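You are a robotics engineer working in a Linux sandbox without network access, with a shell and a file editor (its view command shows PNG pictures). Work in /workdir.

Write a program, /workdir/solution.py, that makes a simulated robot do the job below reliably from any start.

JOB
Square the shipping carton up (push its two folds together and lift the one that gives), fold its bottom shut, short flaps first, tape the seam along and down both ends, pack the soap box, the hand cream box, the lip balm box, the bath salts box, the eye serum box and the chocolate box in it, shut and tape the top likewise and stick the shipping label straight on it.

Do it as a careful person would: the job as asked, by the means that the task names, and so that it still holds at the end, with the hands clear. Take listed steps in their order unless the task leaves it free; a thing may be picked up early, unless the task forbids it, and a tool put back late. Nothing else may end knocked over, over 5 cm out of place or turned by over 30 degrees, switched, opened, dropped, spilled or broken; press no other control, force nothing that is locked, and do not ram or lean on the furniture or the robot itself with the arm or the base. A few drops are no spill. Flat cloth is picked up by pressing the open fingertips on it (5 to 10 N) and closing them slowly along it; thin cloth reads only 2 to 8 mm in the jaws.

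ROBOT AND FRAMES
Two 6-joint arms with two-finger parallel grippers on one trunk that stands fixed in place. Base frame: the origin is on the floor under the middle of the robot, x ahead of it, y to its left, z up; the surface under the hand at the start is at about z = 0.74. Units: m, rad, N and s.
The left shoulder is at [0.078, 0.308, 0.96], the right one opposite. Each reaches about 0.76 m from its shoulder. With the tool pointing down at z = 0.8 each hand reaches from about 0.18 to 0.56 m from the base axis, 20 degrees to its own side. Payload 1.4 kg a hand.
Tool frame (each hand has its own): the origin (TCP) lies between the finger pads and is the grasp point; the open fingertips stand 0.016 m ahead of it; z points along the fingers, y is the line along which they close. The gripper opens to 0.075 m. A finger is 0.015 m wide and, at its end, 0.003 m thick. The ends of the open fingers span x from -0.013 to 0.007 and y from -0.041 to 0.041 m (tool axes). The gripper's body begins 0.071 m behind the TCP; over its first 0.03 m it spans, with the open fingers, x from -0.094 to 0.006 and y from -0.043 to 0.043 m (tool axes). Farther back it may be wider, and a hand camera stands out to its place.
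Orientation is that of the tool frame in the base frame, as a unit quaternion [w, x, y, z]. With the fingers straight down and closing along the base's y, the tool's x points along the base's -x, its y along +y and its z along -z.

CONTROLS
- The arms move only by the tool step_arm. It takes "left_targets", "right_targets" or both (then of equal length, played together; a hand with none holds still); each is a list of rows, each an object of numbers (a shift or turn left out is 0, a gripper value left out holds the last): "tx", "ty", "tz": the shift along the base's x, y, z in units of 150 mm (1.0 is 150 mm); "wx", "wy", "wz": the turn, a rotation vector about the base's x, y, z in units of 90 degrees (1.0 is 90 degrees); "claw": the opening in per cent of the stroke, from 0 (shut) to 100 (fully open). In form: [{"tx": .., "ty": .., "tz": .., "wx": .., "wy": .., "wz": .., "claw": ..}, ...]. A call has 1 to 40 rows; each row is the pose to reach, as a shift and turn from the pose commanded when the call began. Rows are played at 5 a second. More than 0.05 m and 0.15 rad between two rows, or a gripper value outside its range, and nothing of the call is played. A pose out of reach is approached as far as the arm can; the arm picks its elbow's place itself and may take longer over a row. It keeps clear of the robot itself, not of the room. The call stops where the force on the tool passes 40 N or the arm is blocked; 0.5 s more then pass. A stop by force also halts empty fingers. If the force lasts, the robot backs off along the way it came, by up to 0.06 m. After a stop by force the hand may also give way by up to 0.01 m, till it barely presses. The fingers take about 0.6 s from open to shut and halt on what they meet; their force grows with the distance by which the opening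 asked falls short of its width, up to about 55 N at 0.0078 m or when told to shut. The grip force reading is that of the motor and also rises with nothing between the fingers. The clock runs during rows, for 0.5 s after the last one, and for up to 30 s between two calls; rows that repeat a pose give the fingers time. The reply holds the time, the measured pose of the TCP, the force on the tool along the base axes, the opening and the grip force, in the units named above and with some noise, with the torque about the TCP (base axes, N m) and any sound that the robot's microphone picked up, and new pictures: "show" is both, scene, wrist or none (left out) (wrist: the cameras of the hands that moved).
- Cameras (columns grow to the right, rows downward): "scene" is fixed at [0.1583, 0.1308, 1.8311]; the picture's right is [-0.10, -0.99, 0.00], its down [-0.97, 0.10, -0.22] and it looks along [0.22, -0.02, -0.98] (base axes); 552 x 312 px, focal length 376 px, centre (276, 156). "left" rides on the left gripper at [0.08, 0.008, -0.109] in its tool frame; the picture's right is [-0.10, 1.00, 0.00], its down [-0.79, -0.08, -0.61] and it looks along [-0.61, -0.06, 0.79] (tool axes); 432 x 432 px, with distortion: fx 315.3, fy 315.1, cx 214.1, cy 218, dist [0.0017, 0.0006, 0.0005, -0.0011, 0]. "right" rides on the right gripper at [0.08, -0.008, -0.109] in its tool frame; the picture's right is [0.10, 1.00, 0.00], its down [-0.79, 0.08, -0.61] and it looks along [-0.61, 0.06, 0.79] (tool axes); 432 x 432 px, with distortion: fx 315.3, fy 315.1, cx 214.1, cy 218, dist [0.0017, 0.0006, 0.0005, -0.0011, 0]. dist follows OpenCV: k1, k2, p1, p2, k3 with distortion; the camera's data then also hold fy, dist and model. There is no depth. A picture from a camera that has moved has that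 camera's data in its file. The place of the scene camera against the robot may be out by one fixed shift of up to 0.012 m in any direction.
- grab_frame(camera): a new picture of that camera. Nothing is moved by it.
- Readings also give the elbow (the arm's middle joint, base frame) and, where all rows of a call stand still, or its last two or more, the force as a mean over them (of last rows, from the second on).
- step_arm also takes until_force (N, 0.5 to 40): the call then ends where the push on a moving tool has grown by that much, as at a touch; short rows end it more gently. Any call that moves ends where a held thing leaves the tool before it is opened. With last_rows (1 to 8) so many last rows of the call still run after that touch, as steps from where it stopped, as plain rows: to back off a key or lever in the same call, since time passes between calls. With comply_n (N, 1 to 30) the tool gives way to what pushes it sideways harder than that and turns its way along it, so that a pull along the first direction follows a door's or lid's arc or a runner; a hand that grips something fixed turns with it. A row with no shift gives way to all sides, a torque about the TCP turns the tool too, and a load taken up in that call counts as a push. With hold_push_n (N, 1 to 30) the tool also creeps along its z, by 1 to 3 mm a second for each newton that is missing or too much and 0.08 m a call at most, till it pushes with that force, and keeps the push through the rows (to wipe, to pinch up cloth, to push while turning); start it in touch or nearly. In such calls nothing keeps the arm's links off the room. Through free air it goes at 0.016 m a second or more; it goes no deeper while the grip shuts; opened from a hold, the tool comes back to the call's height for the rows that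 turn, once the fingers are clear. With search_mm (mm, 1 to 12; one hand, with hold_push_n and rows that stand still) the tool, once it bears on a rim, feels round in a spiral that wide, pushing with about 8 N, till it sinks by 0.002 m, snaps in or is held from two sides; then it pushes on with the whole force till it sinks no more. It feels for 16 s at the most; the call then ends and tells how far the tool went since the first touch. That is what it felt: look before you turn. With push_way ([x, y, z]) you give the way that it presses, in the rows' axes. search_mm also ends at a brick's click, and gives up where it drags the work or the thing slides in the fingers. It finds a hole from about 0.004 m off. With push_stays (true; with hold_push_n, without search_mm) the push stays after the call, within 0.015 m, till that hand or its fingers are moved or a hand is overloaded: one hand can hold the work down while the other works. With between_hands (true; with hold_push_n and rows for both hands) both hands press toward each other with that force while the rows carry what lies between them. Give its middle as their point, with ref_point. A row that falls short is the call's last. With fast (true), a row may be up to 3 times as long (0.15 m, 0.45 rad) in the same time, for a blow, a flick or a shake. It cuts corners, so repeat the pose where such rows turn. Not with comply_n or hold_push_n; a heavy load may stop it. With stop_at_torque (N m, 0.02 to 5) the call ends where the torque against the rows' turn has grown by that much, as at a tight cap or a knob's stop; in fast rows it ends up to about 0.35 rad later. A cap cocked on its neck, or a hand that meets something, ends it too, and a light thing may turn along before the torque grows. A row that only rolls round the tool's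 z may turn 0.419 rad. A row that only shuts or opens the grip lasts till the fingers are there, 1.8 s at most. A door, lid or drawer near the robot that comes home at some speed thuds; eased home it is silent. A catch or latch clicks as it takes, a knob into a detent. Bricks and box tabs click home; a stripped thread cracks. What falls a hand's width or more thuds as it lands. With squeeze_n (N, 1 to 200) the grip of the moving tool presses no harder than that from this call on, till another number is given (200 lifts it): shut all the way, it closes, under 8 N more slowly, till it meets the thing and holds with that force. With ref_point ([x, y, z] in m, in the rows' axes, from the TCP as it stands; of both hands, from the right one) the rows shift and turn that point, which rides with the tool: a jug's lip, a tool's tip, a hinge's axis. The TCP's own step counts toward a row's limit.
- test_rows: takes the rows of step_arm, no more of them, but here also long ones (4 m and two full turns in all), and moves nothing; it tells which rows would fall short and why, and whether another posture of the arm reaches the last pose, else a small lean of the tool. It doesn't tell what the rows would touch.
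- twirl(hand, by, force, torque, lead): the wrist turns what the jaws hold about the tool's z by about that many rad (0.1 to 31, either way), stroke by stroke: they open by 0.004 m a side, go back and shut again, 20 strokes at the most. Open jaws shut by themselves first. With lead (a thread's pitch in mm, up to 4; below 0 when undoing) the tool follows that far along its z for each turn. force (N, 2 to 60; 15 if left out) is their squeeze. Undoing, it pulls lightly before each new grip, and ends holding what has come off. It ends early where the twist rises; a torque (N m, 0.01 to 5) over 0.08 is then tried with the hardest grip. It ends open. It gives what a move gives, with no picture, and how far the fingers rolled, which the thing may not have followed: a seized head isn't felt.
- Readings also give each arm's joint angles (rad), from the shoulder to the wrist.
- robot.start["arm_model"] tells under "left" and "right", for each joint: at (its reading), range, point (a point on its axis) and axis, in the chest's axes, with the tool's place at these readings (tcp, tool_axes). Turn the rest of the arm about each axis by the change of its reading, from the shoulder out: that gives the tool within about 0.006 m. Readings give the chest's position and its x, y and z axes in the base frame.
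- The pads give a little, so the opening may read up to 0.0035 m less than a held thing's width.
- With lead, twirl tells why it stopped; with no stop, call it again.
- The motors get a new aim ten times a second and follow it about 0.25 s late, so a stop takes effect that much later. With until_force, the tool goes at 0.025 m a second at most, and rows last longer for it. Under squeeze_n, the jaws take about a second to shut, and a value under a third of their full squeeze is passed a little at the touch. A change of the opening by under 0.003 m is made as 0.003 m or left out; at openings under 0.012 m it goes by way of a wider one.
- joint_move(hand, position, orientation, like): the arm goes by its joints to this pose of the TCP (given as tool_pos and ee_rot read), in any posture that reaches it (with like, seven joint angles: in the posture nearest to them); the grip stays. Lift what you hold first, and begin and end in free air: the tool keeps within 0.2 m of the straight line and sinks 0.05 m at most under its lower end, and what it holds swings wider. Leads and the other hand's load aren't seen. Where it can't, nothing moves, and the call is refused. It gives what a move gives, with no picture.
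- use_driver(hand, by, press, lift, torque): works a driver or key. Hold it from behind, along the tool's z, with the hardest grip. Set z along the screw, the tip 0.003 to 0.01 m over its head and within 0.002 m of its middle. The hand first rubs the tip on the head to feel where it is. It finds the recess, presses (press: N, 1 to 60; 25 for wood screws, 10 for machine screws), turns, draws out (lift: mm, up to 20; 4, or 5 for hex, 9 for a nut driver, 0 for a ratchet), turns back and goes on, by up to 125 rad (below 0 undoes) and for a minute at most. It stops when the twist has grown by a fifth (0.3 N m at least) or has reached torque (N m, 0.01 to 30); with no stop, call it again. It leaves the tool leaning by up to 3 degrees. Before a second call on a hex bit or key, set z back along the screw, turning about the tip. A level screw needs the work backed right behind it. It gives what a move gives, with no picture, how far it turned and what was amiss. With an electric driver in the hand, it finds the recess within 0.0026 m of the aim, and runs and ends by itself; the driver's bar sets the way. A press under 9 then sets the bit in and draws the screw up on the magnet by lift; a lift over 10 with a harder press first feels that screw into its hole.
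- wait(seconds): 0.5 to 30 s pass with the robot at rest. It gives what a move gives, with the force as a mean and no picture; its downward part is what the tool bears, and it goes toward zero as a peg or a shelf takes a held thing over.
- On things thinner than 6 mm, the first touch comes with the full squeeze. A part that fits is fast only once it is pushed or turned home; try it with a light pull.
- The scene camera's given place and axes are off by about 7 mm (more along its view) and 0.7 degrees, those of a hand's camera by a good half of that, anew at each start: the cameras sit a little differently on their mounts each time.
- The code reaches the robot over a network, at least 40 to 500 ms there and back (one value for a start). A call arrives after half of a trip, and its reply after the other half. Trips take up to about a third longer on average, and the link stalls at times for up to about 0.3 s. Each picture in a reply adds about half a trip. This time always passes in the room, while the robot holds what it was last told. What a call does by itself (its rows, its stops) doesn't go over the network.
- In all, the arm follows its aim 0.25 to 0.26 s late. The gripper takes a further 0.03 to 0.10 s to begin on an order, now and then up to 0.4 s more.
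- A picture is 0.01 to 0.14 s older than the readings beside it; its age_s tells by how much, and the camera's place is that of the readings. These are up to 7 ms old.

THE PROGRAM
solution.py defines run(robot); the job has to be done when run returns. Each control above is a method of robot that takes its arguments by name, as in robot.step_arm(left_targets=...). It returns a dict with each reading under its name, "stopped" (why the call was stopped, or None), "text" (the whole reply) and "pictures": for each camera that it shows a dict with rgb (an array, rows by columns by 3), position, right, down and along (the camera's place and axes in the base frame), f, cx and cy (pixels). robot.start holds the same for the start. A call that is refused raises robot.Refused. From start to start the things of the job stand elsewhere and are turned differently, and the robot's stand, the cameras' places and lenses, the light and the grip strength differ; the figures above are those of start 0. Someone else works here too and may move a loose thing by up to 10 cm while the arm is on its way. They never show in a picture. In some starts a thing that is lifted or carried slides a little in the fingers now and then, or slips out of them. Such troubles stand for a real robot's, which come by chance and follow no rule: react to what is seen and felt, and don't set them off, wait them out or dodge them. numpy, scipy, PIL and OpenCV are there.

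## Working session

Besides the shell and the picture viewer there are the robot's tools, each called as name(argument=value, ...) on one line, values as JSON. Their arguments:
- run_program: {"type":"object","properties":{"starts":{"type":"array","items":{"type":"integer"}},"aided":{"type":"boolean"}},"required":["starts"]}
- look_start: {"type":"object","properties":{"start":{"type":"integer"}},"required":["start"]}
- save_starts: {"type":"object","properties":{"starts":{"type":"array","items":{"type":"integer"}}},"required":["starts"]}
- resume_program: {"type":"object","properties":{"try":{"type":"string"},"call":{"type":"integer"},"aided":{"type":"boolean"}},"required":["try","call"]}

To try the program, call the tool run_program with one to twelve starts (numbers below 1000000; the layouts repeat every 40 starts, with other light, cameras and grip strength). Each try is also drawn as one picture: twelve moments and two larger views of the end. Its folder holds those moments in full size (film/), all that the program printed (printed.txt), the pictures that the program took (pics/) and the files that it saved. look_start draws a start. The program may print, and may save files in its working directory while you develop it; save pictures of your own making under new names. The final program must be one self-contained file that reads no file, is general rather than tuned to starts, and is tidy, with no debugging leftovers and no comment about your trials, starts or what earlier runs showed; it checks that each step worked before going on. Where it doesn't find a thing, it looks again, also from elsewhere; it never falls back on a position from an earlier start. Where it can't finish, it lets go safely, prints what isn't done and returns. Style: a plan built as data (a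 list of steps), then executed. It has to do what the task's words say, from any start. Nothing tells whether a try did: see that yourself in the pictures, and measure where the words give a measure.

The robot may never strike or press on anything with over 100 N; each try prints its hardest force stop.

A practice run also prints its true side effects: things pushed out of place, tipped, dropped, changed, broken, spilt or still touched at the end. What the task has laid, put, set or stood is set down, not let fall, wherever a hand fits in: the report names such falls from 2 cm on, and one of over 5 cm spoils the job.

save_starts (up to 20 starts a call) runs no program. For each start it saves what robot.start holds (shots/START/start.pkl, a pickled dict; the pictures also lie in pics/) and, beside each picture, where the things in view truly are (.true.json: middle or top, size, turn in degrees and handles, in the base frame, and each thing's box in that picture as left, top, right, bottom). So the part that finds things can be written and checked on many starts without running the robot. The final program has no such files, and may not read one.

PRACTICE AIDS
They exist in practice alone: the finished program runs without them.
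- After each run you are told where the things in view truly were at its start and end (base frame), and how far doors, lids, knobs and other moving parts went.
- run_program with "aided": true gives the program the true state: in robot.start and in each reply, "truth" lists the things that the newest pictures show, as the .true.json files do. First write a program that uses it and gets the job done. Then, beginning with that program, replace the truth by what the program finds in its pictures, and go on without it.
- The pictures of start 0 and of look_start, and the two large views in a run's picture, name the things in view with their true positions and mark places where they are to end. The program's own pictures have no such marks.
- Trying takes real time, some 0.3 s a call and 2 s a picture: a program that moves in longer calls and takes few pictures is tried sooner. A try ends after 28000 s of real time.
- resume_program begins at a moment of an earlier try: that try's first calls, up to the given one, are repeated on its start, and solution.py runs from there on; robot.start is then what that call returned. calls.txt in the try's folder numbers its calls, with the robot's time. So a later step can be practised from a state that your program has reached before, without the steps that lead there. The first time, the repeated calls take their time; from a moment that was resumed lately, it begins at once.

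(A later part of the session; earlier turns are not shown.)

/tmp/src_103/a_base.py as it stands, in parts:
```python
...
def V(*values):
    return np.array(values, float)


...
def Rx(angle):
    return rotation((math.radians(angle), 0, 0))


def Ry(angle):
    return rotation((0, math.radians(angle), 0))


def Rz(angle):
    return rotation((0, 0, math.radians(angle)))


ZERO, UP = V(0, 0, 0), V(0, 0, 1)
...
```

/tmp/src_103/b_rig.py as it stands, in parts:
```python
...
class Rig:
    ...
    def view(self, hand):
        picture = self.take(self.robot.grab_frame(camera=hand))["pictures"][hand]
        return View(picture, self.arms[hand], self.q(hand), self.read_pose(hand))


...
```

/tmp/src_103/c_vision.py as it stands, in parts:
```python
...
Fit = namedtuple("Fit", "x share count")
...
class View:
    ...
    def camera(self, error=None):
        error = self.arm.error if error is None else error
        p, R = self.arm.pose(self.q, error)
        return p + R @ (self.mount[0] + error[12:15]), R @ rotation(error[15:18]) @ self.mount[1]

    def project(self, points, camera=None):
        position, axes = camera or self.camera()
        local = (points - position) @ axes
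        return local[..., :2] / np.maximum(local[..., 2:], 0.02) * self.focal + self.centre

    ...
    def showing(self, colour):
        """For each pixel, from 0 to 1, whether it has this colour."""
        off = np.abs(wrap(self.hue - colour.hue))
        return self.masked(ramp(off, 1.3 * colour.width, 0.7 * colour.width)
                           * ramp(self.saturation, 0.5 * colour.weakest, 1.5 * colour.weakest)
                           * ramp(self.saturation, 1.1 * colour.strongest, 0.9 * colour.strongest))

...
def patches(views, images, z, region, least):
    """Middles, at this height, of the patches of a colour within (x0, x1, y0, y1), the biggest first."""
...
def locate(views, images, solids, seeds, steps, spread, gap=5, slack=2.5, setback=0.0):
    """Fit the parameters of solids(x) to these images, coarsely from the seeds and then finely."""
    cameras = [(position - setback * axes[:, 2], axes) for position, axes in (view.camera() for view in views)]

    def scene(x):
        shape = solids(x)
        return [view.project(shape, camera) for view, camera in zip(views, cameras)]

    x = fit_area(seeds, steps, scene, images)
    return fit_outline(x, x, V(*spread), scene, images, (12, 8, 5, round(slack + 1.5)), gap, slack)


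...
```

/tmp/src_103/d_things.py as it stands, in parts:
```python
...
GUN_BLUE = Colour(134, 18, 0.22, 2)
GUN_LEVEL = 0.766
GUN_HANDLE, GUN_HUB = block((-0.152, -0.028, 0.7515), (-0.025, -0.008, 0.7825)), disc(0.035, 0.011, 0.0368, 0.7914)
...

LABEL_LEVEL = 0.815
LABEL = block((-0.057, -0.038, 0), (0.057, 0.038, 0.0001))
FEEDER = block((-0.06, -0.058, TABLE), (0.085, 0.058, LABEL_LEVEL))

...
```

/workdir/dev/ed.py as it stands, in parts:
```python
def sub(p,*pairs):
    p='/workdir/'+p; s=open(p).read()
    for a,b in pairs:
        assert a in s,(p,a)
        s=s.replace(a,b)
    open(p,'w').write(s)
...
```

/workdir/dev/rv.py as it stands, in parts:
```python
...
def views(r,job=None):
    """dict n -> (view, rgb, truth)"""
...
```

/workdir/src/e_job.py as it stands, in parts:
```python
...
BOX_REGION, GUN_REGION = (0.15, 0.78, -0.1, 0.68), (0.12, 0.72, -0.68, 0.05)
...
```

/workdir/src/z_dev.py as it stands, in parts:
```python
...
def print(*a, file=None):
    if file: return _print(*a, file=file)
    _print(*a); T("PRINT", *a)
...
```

View /tmp/m.png

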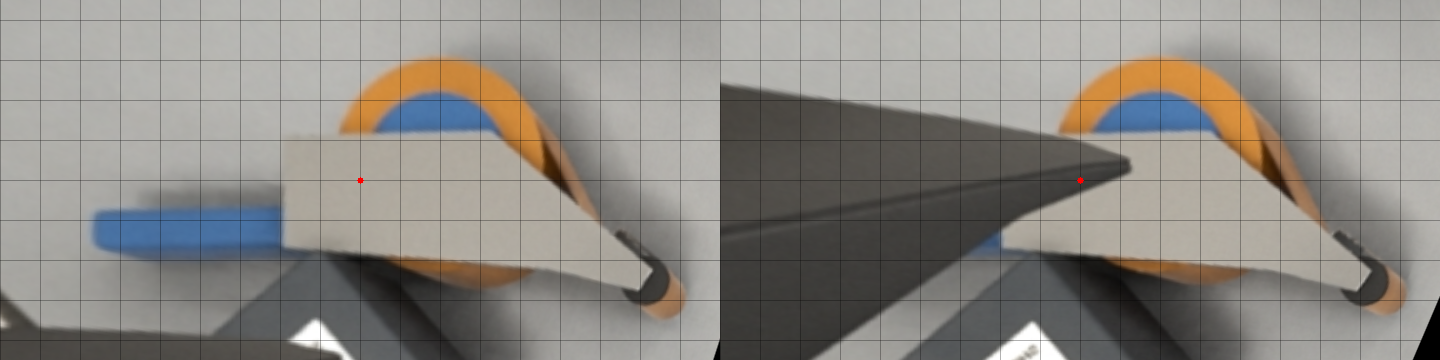

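```bash
cd /workdir; cat > /tmp/e5.py <<'EOF'
exec(open('/workdir/dev/ed.py').read())
sub('src/c_vision.py',('''    """Fit the parameters of solids(x) to these images, coarsely from the seeds and then finely."""''',
'''    """Fit the parameters of solids(x), one set for all views or one for each, coarsely from the seeds and then finely."""'''),
('''        shape = solids(x)
        return [view.project(shape, camera) for view, camera in zip(views, cameras)]
''','''        shapes = solids(x)
        shapes = shapes if isinstance(shapes, list) else [shapes] * len(views)
        return [view.project(shape, camera) for view, shape, camera in zip(views, shapes, cameras)]
'''))
sub('src/d_things.py',('''

LABEL_LEVEL =''','''

def tumbled(yaw, pitch, roll):
    return Rz(yaw) @ Ry(pitch) @ Rx(roll)


def find_fallen_gun(views):
    """The gun in any pose: its origin, yaw, pitch and roll.  From the side of its metal plate only a strip of the hub shows."""
    images, eyes = [view.showing(GUN_BLUE) for view in views], [view.camera()[0] for view in views]
    front = np.array([GUN_HANDLE, GUN_HUB]) - GUN_LEVEL * UP
    back = np.array([front[0], np.maximum(front[1] * (1, 1, -1), (-1, 0.025, -1))])
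    middles, fits = patches(views, images, 0.785, GUN_REGION, 300)[:4], [Fit(None, 0.0, 0)]

    def solids(x):
        axes = tumbled(*x[3:])
        return [(front if (eye - x[:3]) @ axes[:, 2] > 0 else back) @ axes.T + x[:3] for eye in eyes]

    for roll, z in ((0, GUN_LEVEL), (-90, 0.795), (90, 0.785), (180, GUN_LEVEL)) if middles else ():
        seeds = [(*(V(x, y, z) - tumbled(yaw, 0, roll) @ part * (1, 1, 0)), yaw, 0, roll)
                 for x, y in middles for part in front.mean(1) for yaw in range(-180, 180, 15)]
        fits.append(locate(views, images, solids, seeds, (0.012, 0.012, 0.008, 6, 6, 6), (0.02, 0.02, 0.015, 10, 10, 10), slack=3.5))
    return max(fits, key=lambda fit: fit.share * min(fit.count, 100))


LABEL_LEVEL ='''))
EOF
python3 /tmp/e5.py; cat > /tmp/v.py <<'EOF'
exec(open('/workdir/dev/rv.py').read())
_l=locate
def locate(*a,**k):
    f=_l(*a,**k); print('      ',f.x.round(3),round(f.share,2),f.count); return f
for r,n0 in (('104_121',176),('104_137',144),('98_55',291)):
    V_=views(r)
    ns=[n for n in V_ if n>n0 and V_[n].arm.name=='right']
    D=[V_[n] for n in ns[1:11]]
    g=next(t for v in D for t in v.truth or [] if 'gun' in t['name']); print(r,g['centre'],g['yaw'],g['handles'])
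    for vs in (D[2:],D[2:5]):
        t=time.time(); f=find_fallen_gun(vs); print('  ',len(vs),f'{time.time()-t:.1f}s',f.x.round(3),'handle',(f.x[:3]+tumbled(*f.x[3:])@V(-0.093,-0.018,0)).round(3))
EOF
python3 /tmp/v.py
```

```text
104_121 [0.548, -0.351, 0.789] 100.0 [[0.563, -0.443, 0.772]]
       [ 0.546 -0.348  0.76  88.879  1.98  -9.525] 0.5 182
       [  0.551  -0.348   0.781  98.456 -20.749 -88.821] 0.95 321
       [  0.557  -0.356   0.788  94.785 -11.253  67.215] 0.64 191
       [  0.601  -0.346   0.759  82.127  -2.079 187.987] 0.55 135
   8 0.5s [  0.551  -0.348   0.781  98.456 -20.749 -88.821] handle [ 0.565 -0.44   0.765]
       [ 0.537 -0.351  0.761 93.52   3.815 -0.172] 0.55 98
       [  0.553  -0.347   0.779  98.965 -20.128 -88.457] 0.94 158
       [ 0.558 -0.354  0.786 90.844 -4.132 69.065] 0.62 93
       [  0.616  -0.358   0.749  68.446  10.81  173.679] 0.48 64
   3 0.2s [  0.553  -0.347   0.779  98.965 -20.128 -88.457] handle [ 0.568 -0.44   0.764]
104_137 [0.465, -0.306, 0.799] 89.0 [[0.463, -0.401, 0.804]]
       [ 0.453 -0.306  0.781 82.75  14.275  5.583] 0.49 201
       [  0.465  -0.299   0.793  90.322 -10.665 -89.257] 0.84 334
       [ 0.459 -0.304  0.819 87.873 -4.529 69.674] 0.56 225
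       [  0.448  -0.479   0.785 -90.023  10.545 160.16 ] 0.67 238
   8 0.6s [  0.465  -0.299   0.793  90.322 -10.665 -89.257] handle [ 0.466 -0.394  0.793]
       [ 0.453 -0.302  0.779 84.743  6.663  2.364] 0.49 102
       [  0.467  -0.3     0.788  89.823  -9.7   -88.167] 0.89 161
       [ 0.463 -0.302  0.806 86.435  0.499 71.225] 0.54 112
       [  0.445  -0.479   0.787 -91.033   7.549 167.684] 0.6 96
   3 0.2s [  0.467  -0.3     0.788  89.823  -9.7   -88.167] handle [ 0.467 -0.394  0.79 ]
98_55 [0.476, -0.419, 0.767] 137.0 [[0.532, -0.495, 0.761]]
       [  0.548  -0.521   0.746 165.531 -40.804  41.297] 0.37 43
       [  0.599  -0.561   0.754 -49.059 -12.418 -78.605] 0.26 60
       [  0.614  -0.557   0.726 -32.602  27.588 115.785] 0.48 76
       [  0.476  -0.419   0.766 137.506  -4.534 178.981] 0.76 213
   8 0.5s [  0.476  -0.419   0.766 137.506  -4.534 178.981] handle [ 0.532 -0.495  0.758]
       [  0.61   -0.54    0.724 -41.193  30.142   1.047] 0.57 50
       [  0.602  -0.548   0.735 -33.635  19.6   -94.756] 0.31 25
       [  0.473  -0.436   0.775 137.256  -2.749  86.874] 0.3 29
       [  0.477  -0.419   0.761 137.338  -2.707 180.386] 0.74 103
   3 0.2s [  0.477  -0.419   0.761 137.338  -2.707 180.386] handle [ 0.533 -0.496  0.756]
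```

```bash
cd /workdir; wc -l src/*.py; cat src/a_base.py src/b_rig.py
```

```text
   101 src/a_base.py
   304 src/b_rig.py
   246 src/c_vision.py
   189 src/d_things.py
   155 src/e_job.py
   337 src/f_fold.py
   307 src/g_tape.py
    63 src/h_turn.py
   268 src/i_pack.py
   125 src/j_label.py
   104 src/y_plan.py
   104 src/z_dev.py
  2303 total
"""Make up a shipping carton, pack it, tape it and label it, with two arms.

The arms' readings are off by some degrees, so the program first calibrates each arm
against the flat carton and then plans in true coordinates.  The joints are springs of
known stiffness: a force is exerted by commanding a pose beyond the one to stand at.
Things are found by fitting their known shapes to the hand cameras' pictures.

Lengths are in metres, forces in newtons, joint angles in radians, all other angles in degrees.
"""
import itertools
import math
from collections import Counter, namedtuple

import cv2
import numpy as np
from scipy.optimize import least_squares
from scipy.spatial.transform import Rotation

HANDS = ("left", "right")
SIDE = {"left": 1, "right": -1}
TABLE = 0.74


class Trouble(Exception):
    """A step did not go as it should."""


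# ---------------------------------------------------------------- geometry

def V(*values):
    return np.array(values, float)


def unit(v):
    return v / (np.linalg.norm(v) + 1e-12)


def cosd(angle):
    return math.cos(math.radians(angle))


def sind(angle):
    return math.sin(math.radians(angle))


def wrap(angle, period=360):
    return (angle + period / 2) % period - period / 2


def mix(a, b, share):
    return a + (b - a) * share


def ramp(x, zero, one):
    return np.clip((x - zero) / (one - zero), 0, 1)


def rotation(vector):
    return cv2.Rodrigues(np.array(vector, float))[0]


def rotation_vector(R):
    return Rotation.from_matrix(R).as_rotvec()


def Rx(angle):
    return rotation((math.radians(angle), 0, 0))


def Ry(angle):
    return rotation((0, math.radians(angle), 0))


def Rz(angle):
    return rotation((0, 0, math.radians(angle)))


ZERO, UP = V(0, 0, 0), V(0, 0, 1)
DOWN = Ry(180)


class Place(namedtuple("Place", "x y yaw raised", defaults=[0.0])):
    """Where a thing stands; called with a point in the thing's own axes, it gives that point."""

    def __call__(self, x=0.0, y=0.0, z=0.0):
        return self.carry(V(x, y, z))

    @property
    def axes(self):
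        return Rz(self.yaw)

    def carry(self, points):
        return points @ self.axes.T + V(self.x, self.y, self.raised)

    def towards(self, other, share):
        return Place(*mix(V(*self), V(*other), share))

    def distance(self, other):
        return math.hypot(self.x - other.x, self.y - other.y)


# ---------------------------------------------------------------- the arms

SHOULDER_OUT, UPPER_ARM, FOREARM, ELBOW_ZERO = 0.02, 0.264, 0.2523, -0.240
WRIST, TOOL_AHEAD, TOOL_ASIDE = 0.074, 0.1664, 0.044
LOWEST = V(-2.571, -1.524, 0.5, -1.524, 0.047, -2.047)
HIGHEST = V(3.007, 2.047, 3.042, 1.524, 3.095, 2.047)
STIFFNESS = V(80, 80, 80, 10, 10, 10)
TIP = V(0, 0, 0.016)
STROKE = 0.075
CAMERA_EDGE = np.array([(0.1, y, z) for y in (-0.02, 0.02) for z in (-0.1, -0.135)])
HOME = V(0.55, -0.55, 1.85, 1.5, 1.57, 0)
AHEAD = V(0, 0.15, 1.8, 1.19, 1.57, 0)
# How far the joint zeros, the base (shift, turn) and the camera (shift, turn) may be off.
ERROR_SPREAD = np.repeat([0.014, 0.05, 0.015, 0.006, 0.005, 0.006], 3)


class Aim(namedtuple("Aim", "position R ref wrench claw")):
    """A pose of the TCP, the tool point that matters, the wrench to exert, and the opening."""

    @property
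    def point(self):
        return self.position + self.R @ self.ref

    def shifted(self, by):
        return self._replace(position=self.position + by)

    def towards(self, other, share):
        R = rotation(rotation_vector(other.R @ self.R.T) * share) @ self.R
        point = mix(self.position + self.R @ other.ref, other.point, share)
        return other._replace(position=point - R @ other.ref, R=R, wrench=mix(self.wrench, other.wrench, share))


def aim(point, R, force=ZERO, ref=TIP, claw=None):
    """The tool point ref stands at this point and pushes with this force."""
    return Aim(point - R @ ref, R, ref, np.r_[force, np.cross(R @ ref, force)], claw)


def clear_of_shelf(target):
    """The same aim, pitched back as far as the camera needs to miss the shelf that carries the arms."""
    point, R = target.point, target.R
    for _ in range(40):
        corners = point + (CAMERA_EDGE - target.ref) @ R.T
        if not ((corners[:, 0] < 0.19) & (corners[:, 2] < 0.905)).any():
            break
        R = Ry(1) @ R
    return target._replace(position=point - R @ target.ref, R=R)


class Arm:
    """One arm's geometry, and how far its readings are off."""

    def __init__(self, name):
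        self.name, self.side = name, SIDE[name]
        self.base = V(0.06, 0.3 * self.side, 0.9602)
        self.error = np.zeros(len(ERROR_SPREAD))
        self.camera = V(0.08, 0.008 * self.side, -0.109)
        self.sight = unit(V(-0.33, 0, 0.94))
        self.shade = None

    def chain(self, q):
        """The pose that these readings claim, and each joint's axis with a point on it."""
        heading, bend, roll = -self.side * q[0], self.side * (q[4] - math.pi / 2), -self.side * q[5]
        out = V(math.cos(heading), math.sin(heading), 0)
        across = V(-out[1], out[0], 0)

        def link(angle):
            return math.sin(angle) * out + math.cos(angle) * UP

        shoulder = self.base + SHOULDER_OUT * out
        elbow = shoulder + UPPER_ARM * link(q[1])
        wrist = elbow + FOREARM * link(q[1] + q[2] + ELBOW_ZERO)
        pitch = q[1] + q[2] + q[3]
        hand = wrist + WRIST * link(pitch)
        x0 = link(pitch + math.pi / 2)
        z = math.cos(bend) * link(pitch) + math.sin(bend) * across
        y0 = math.cos(bend) * across - math.sin(bend) * link(pitch)
        x, y = math.cos(roll) * x0 + math.sin(roll) * y0, math.cos(roll) * y0 - math.sin(roll) * x0
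        axes = [-self.side * UP, across, across, across, -self.side * x0, -self.side * z]
        points = [self.base, shoulder, elbow, wrist, hand, hand]
        return hand + TOOL_AHEAD * z + TOOL_ASIDE * x, np.array([x, y, z]).T, np.array(axes), np.array(points)

    def jacobian(self, q, ref=ZERO):
        p, R, axes, points = self.chain(q + self.error[:6])
        return np.vstack([np.cross(axes, p + R @ ref - points).T, axes.T])

    def pose(self, q, error=None):
        """Where the tool truly is at these readings."""
        error = self.error if error is None else error
        p, R = self.chain(q + error[:6])[:2]
        turn = rotation(error[9:12])
        return self.base + error[6:9] + turn @ (p - self.base), turn @ R

    def joints(self, p, R):
        """The readings at which the tool truly has this pose, whatever the joints' limits."""
        turn = rotation(self.error[9:12]).T
        R = turn @ R
        x, z = R[:, 0], R[:, 2]
        hand = turn @ (p - self.base - self.error[6:9]) - TOOL_AHEAD * z - TOOL_ASIDE * x
        heading = math.atan2(hand[1], hand[0])
        out = V(math.cos(heading), math.sin(heading), 0)
        bend = math.asin(np.clip(z @ V(-out[1], out[0], 0), -1, 1))
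        pitch = (math.atan2(z @ out, z[2]) + 1.14) % (2 * math.pi) - 1.14
        x0 = math.cos(pitch) * out - math.sin(pitch) * UP
        roll = math.atan2(x @ np.cross(z, x0), x @ x0)
        r, h = hand @ out - SHOULDER_OUT - WRIST * math.sin(pitch), hand[2] - WRIST * math.cos(pitch)
        elbow = math.acos(np.clip((r * r + h * h - UPPER_ARM ** 2 - FOREARM ** 2) / (2 * UPPER_ARM * FOREARM), -1, 1))
        q1 = math.atan2(r, h) - math.atan2(FOREARM * math.sin(elbow), UPPER_ARM + FOREARM * math.cos(elbow))
        q2 = elbow - ELBOW_ZERO
        return V(-self.side * heading, q1, q2, pitch - q1 - q2, math.pi / 2 + self.side * bend,
                 -self.side * roll) - self.error[:6]

    def margin(self, target):
        """How far the joints are from their limits at this aim."""
        q = self.joints(target.position, target.R)
        return min((q - LOWEST).min(), (HIGHEST - q).min())

    def solve(self, target):
        """Readings to stand at and to command.  Where a joint or the room runs out, the tool's lean gives way."""
        target = clear_of_shelf(target)
        q = self.joints(target.position, target.R)
        spring = self.jacobian(np.clip(q, LOWEST, HIGHEST)).T @ target.wrench / STIFFNESS
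        low, high = np.maximum(LOWEST, LOWEST - spring), np.minimum(HIGHEST, HIGHEST - spring)
        if ((q < low) | (q > high)).any():
            weights = V(1, 1, 1, 0.025, 0.025, 0.025)

            def misses(at):
                p, R = self.pose(at)
                return weights * np.r_[p + R @ target.ref - target.point, rotation_vector(R @ target.R.T)]

            q = least_squares(misses, np.clip(q, low + 0.001, high - 0.001), bounds=(low, high), ftol=1e-5, max_nfev=30,
                              jac=lambda at: weights[:, None] * self.jacobian(at, target.ref)).x
        return q, q + spring

    def gaze(self, eye, target, roll=0):
        """An aim with the camera near eye, the target in its clear view, and the wrist so rolled."""
        def misses(q):
            p, R = self.pose(q)
            camera = p + R @ self.camera
            return np.r_[camera - eye, unit(target - camera) - R @ self.sight, 0.05 * (q[5] - math.radians(roll))]

        first = V(-self.side * math.atan2(*(target - self.base)[1::-1]), 0, 1.6, 1.2, 1.57, math.radians(roll))
        q = least_squares(misses, np.clip(first, LOWEST + 0.01, HIGHEST - 0.01), bounds=(LOWEST, HIGHEST), ftol=1e-4).x
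        return aim(*self.pose(q), ref=ZERO, claw=STROKE)


class Rig:
    """The robot, moved in true coordinates."""

    def __init__(self, robot):
        self.robot, self.reading = robot, dict(robot.start)
        self.arms = {hand: Arm(hand) for hand in HANDS}
        self.aims, self.commanded = {}, {}
        self.heard, self.adrift = "", False
        for hand in HANDS:
            self.forget(hand)

    def take(self, reply):
        self.reading.update(reply)
        self.heard += " ".join(line for line in reply["text"].split("\n") if "heard" in line)
        return reply

    def read_pose(self, hand):
        w, x, y, z = self.reading[hand + "_ee_rot"]
        return V(*self.reading[hand + "_tool_pos"]), Rotation.from_quat([x, y, z, w]).as_matrix()

    def q(self, hand):
        return np.delete(self.reading[hand + "_joint angles"], 2)

    def pose(self, hand):
        return self.arms[hand].pose(self.q(hand))

    def point(self, hand, ref=TIP):
        p, R = self.pose(hand)
        return p + R @ ref

    def opening(self, hand):
        return self.reading[hand + "_opening"]

    def forget(self, hand):
        """Take the hand to be commanded to where it is, as it is after a stop."""
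        self.commanded[hand] = self.read_pose(hand)
        self.aims[hand] = aim(*self.pose(hand), ref=ZERO)

    def resume(self):
        """After a stop the commands are known only roughly: give them anew, once the hands are in free air."""
        for hand in HANDS:
            p, R = self.commanded[hand]
            x, y, z, w = Rotation.from_matrix(R).as_quat().tolist()
            self.take(self.robot.joint_move(hand=hand, position=p.tolist(), orientation=[w, x, y, z],
                                            like=list(self.reading[hand + "_joint angles"])))
        self.adrift = False

    def play(self, paths, **options):
        """Play one aim a row for each hand.  Returns why the robot stopped, if it did."""
        poses = {hand: [self.commanded[hand] + (self.aims[hand],)] for hand in paths}
        for targets in zip(*paths.values()):
            new = {hand: self.arms[hand].chain(self.arms[hand].solve(target)[1])[:2] + (target,)
                   for hand, target in zip(paths, targets)}
            legs = {hand: (poses[hand][-1], new[hand][0] - poses[hand][-1][0],
                           rotation_vector(new[hand][1] @ poses[hand][-1][1].T)) for hand in paths}
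            count = max(max(1, math.ceil(np.linalg.norm(shift) / 0.048), math.ceil(np.linalg.norm(turn) / 0.145))
                        for _, shift, turn in legs.values())
            for hand, ((p, R, _), shift, turn) in legs.items():
                poses[hand] += [(p + shift * k / count, rotation(turn * k / count) @ R, new[hand][2])
                                for k in range(1, count + 1)]
        for first, last in calls([sum(np.linalg.norm(pose[2].wrench) for pose in row) for row in zip(*poses.values())]):
            rows = {hand + "_targets": [self.row(hand, *pose) for pose in poses[hand][first:last + 1]] for hand in paths}
            reply = self.take(self.robot.step_arm(**rows, **options))
            if reply["stopped"] or "out of reach" in reply["text"]:
                self.adrift = True
                for hand in HANDS:
                    self.forget(hand)
                return reply["stopped"] or "out of reach"
            for hand in paths:
                p, R, target = poses[hand][last]
                self.commanded[hand], self.aims[hand] = (p, R), target._replace(claw=None)
        return None

    def row(self, hand, p, R, target):
        p0, R0 = self.commanded[hand]
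        values = np.r_[(p - p0) / 0.15, rotation_vector(R @ R0.T) / (math.pi / 2)]
        row = dict(zip(("tx", "ty", "tz", "wx", "wy", "wz"), map(float, values)))
        if target.claw is not None:
            row["claw"] = float(np.clip(100 * target.claw / STROKE, 0, 100))
        return row

    def move(self, *stages, step=0.012, may_stop=False, **options):
        """Take the hands in straight lines through stages: dicts of an aim for each hand.

        A stage may set its own "step" (metres a row) and "hold" (rows to stay there).
        """
        hands = [hand for hand in HANDS if any(hand in stage for stage in stages)]
        now, paths = dict(self.aims), {hand: [] for hand in hands}
        for stage in stages:
            goal = {hand: stage.get(hand, now[hand]) for hand in hands}
            count = max(rows_between(now[hand], goal[hand], stage.get("step", step)) for hand in hands)
            for hand in hands:
                paths[hand] += [now[hand].towards(goal[hand], k / count) for k in range(1, count + 1)]
                paths[hand] += [goal[hand]] * stage.get("hold", 0)
            now.update(goal)
        stopped = self.play(paths, **options)
        if stopped and not may_stop:
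            raise Trouble(f"the move was stopped: {stopped}")
        return stopped

    def go(self, hand, *targets, **options):
        return self.move(*({hand: target} for target in targets), **options)

    def swing(self, **goals):
        """Take the hands through free air by turning their joints evenly."""
        ends = {hand: [self.arms[hand].solve(target)[0] for target in (self.aims[hand], goal)]
                for hand, goal in goals.items()}
        count = max(1 + int(np.abs(last - first).max() / 0.09) for first, last in ends.values())
        paths = {}
        for hand, goal in goals.items():
            paths[hand] = []
            for share in np.arange(1, count) / count:
                p, R = self.arms[hand].pose(mix(*ends[hand], share))
                paths[hand].append(self.aims[hand].towards(goal, share)._replace(position=p, R=R))
            paths[hand].append(goal)
        stopped = self.play(paths)
        if stopped:
            raise Trouble(f"the move was stopped: {stopped}")
        if self.adrift:
            self.resume()

    def grip(self, hand, opening, **options):
        self.move({hand: self.aims[hand]._replace(claw=opening), "hold": 2}, **options)

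    def settle(self, **targets):
        """Correct the commands by what the hands trail, so that they stand at these aims, unless something holds them off."""
        for _ in range(2):
            misses = {hand: target.point - self.point(hand, target.ref) for hand, target in targets.items()}
            if 0.0015 < max(map(np.linalg.norm, misses.values())) < 0.01:
                self.move({hand: self.aims[hand].shifted(miss) for hand, miss in misses.items()})

    def wait(self, seconds):
        self.take(self.robot.wait(seconds=seconds))

    def home(self, hand):
        return aim(*self.arms[hand].pose(HOME), ref=ZERO, claw=STROKE)

    def view(self, hand):
        picture = self.take(self.robot.grab_frame(camera=hand))["pictures"][hand]
        return View(picture, self.arms[hand], self.q(hand), self.read_pose(hand))


def calls(loads):
    """First and last row of each call.  A call that ends under a heavy load counts as blocked, so cut at light ones."""
    first = 1
    while first < len(loads):
        last = len(loads) - 1
        if last - first >= 40:
            last = min(range(first + 39, first + 9, -1), key=lambda row: max(loads[row], 8))
        yield first, last
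        first = last + 1


def rows_between(a, b, step):
    way = np.linalg.norm(b.point - a.position - a.R @ b.ref)
    turn = np.linalg.norm(rotation_vector(b.R @ a.R.T))
    return max(1, math.ceil(way / step), math.ceil(turn / 0.12), math.ceil(np.linalg.norm((b.wrench - a.wrench)[:3]) / 4))
```

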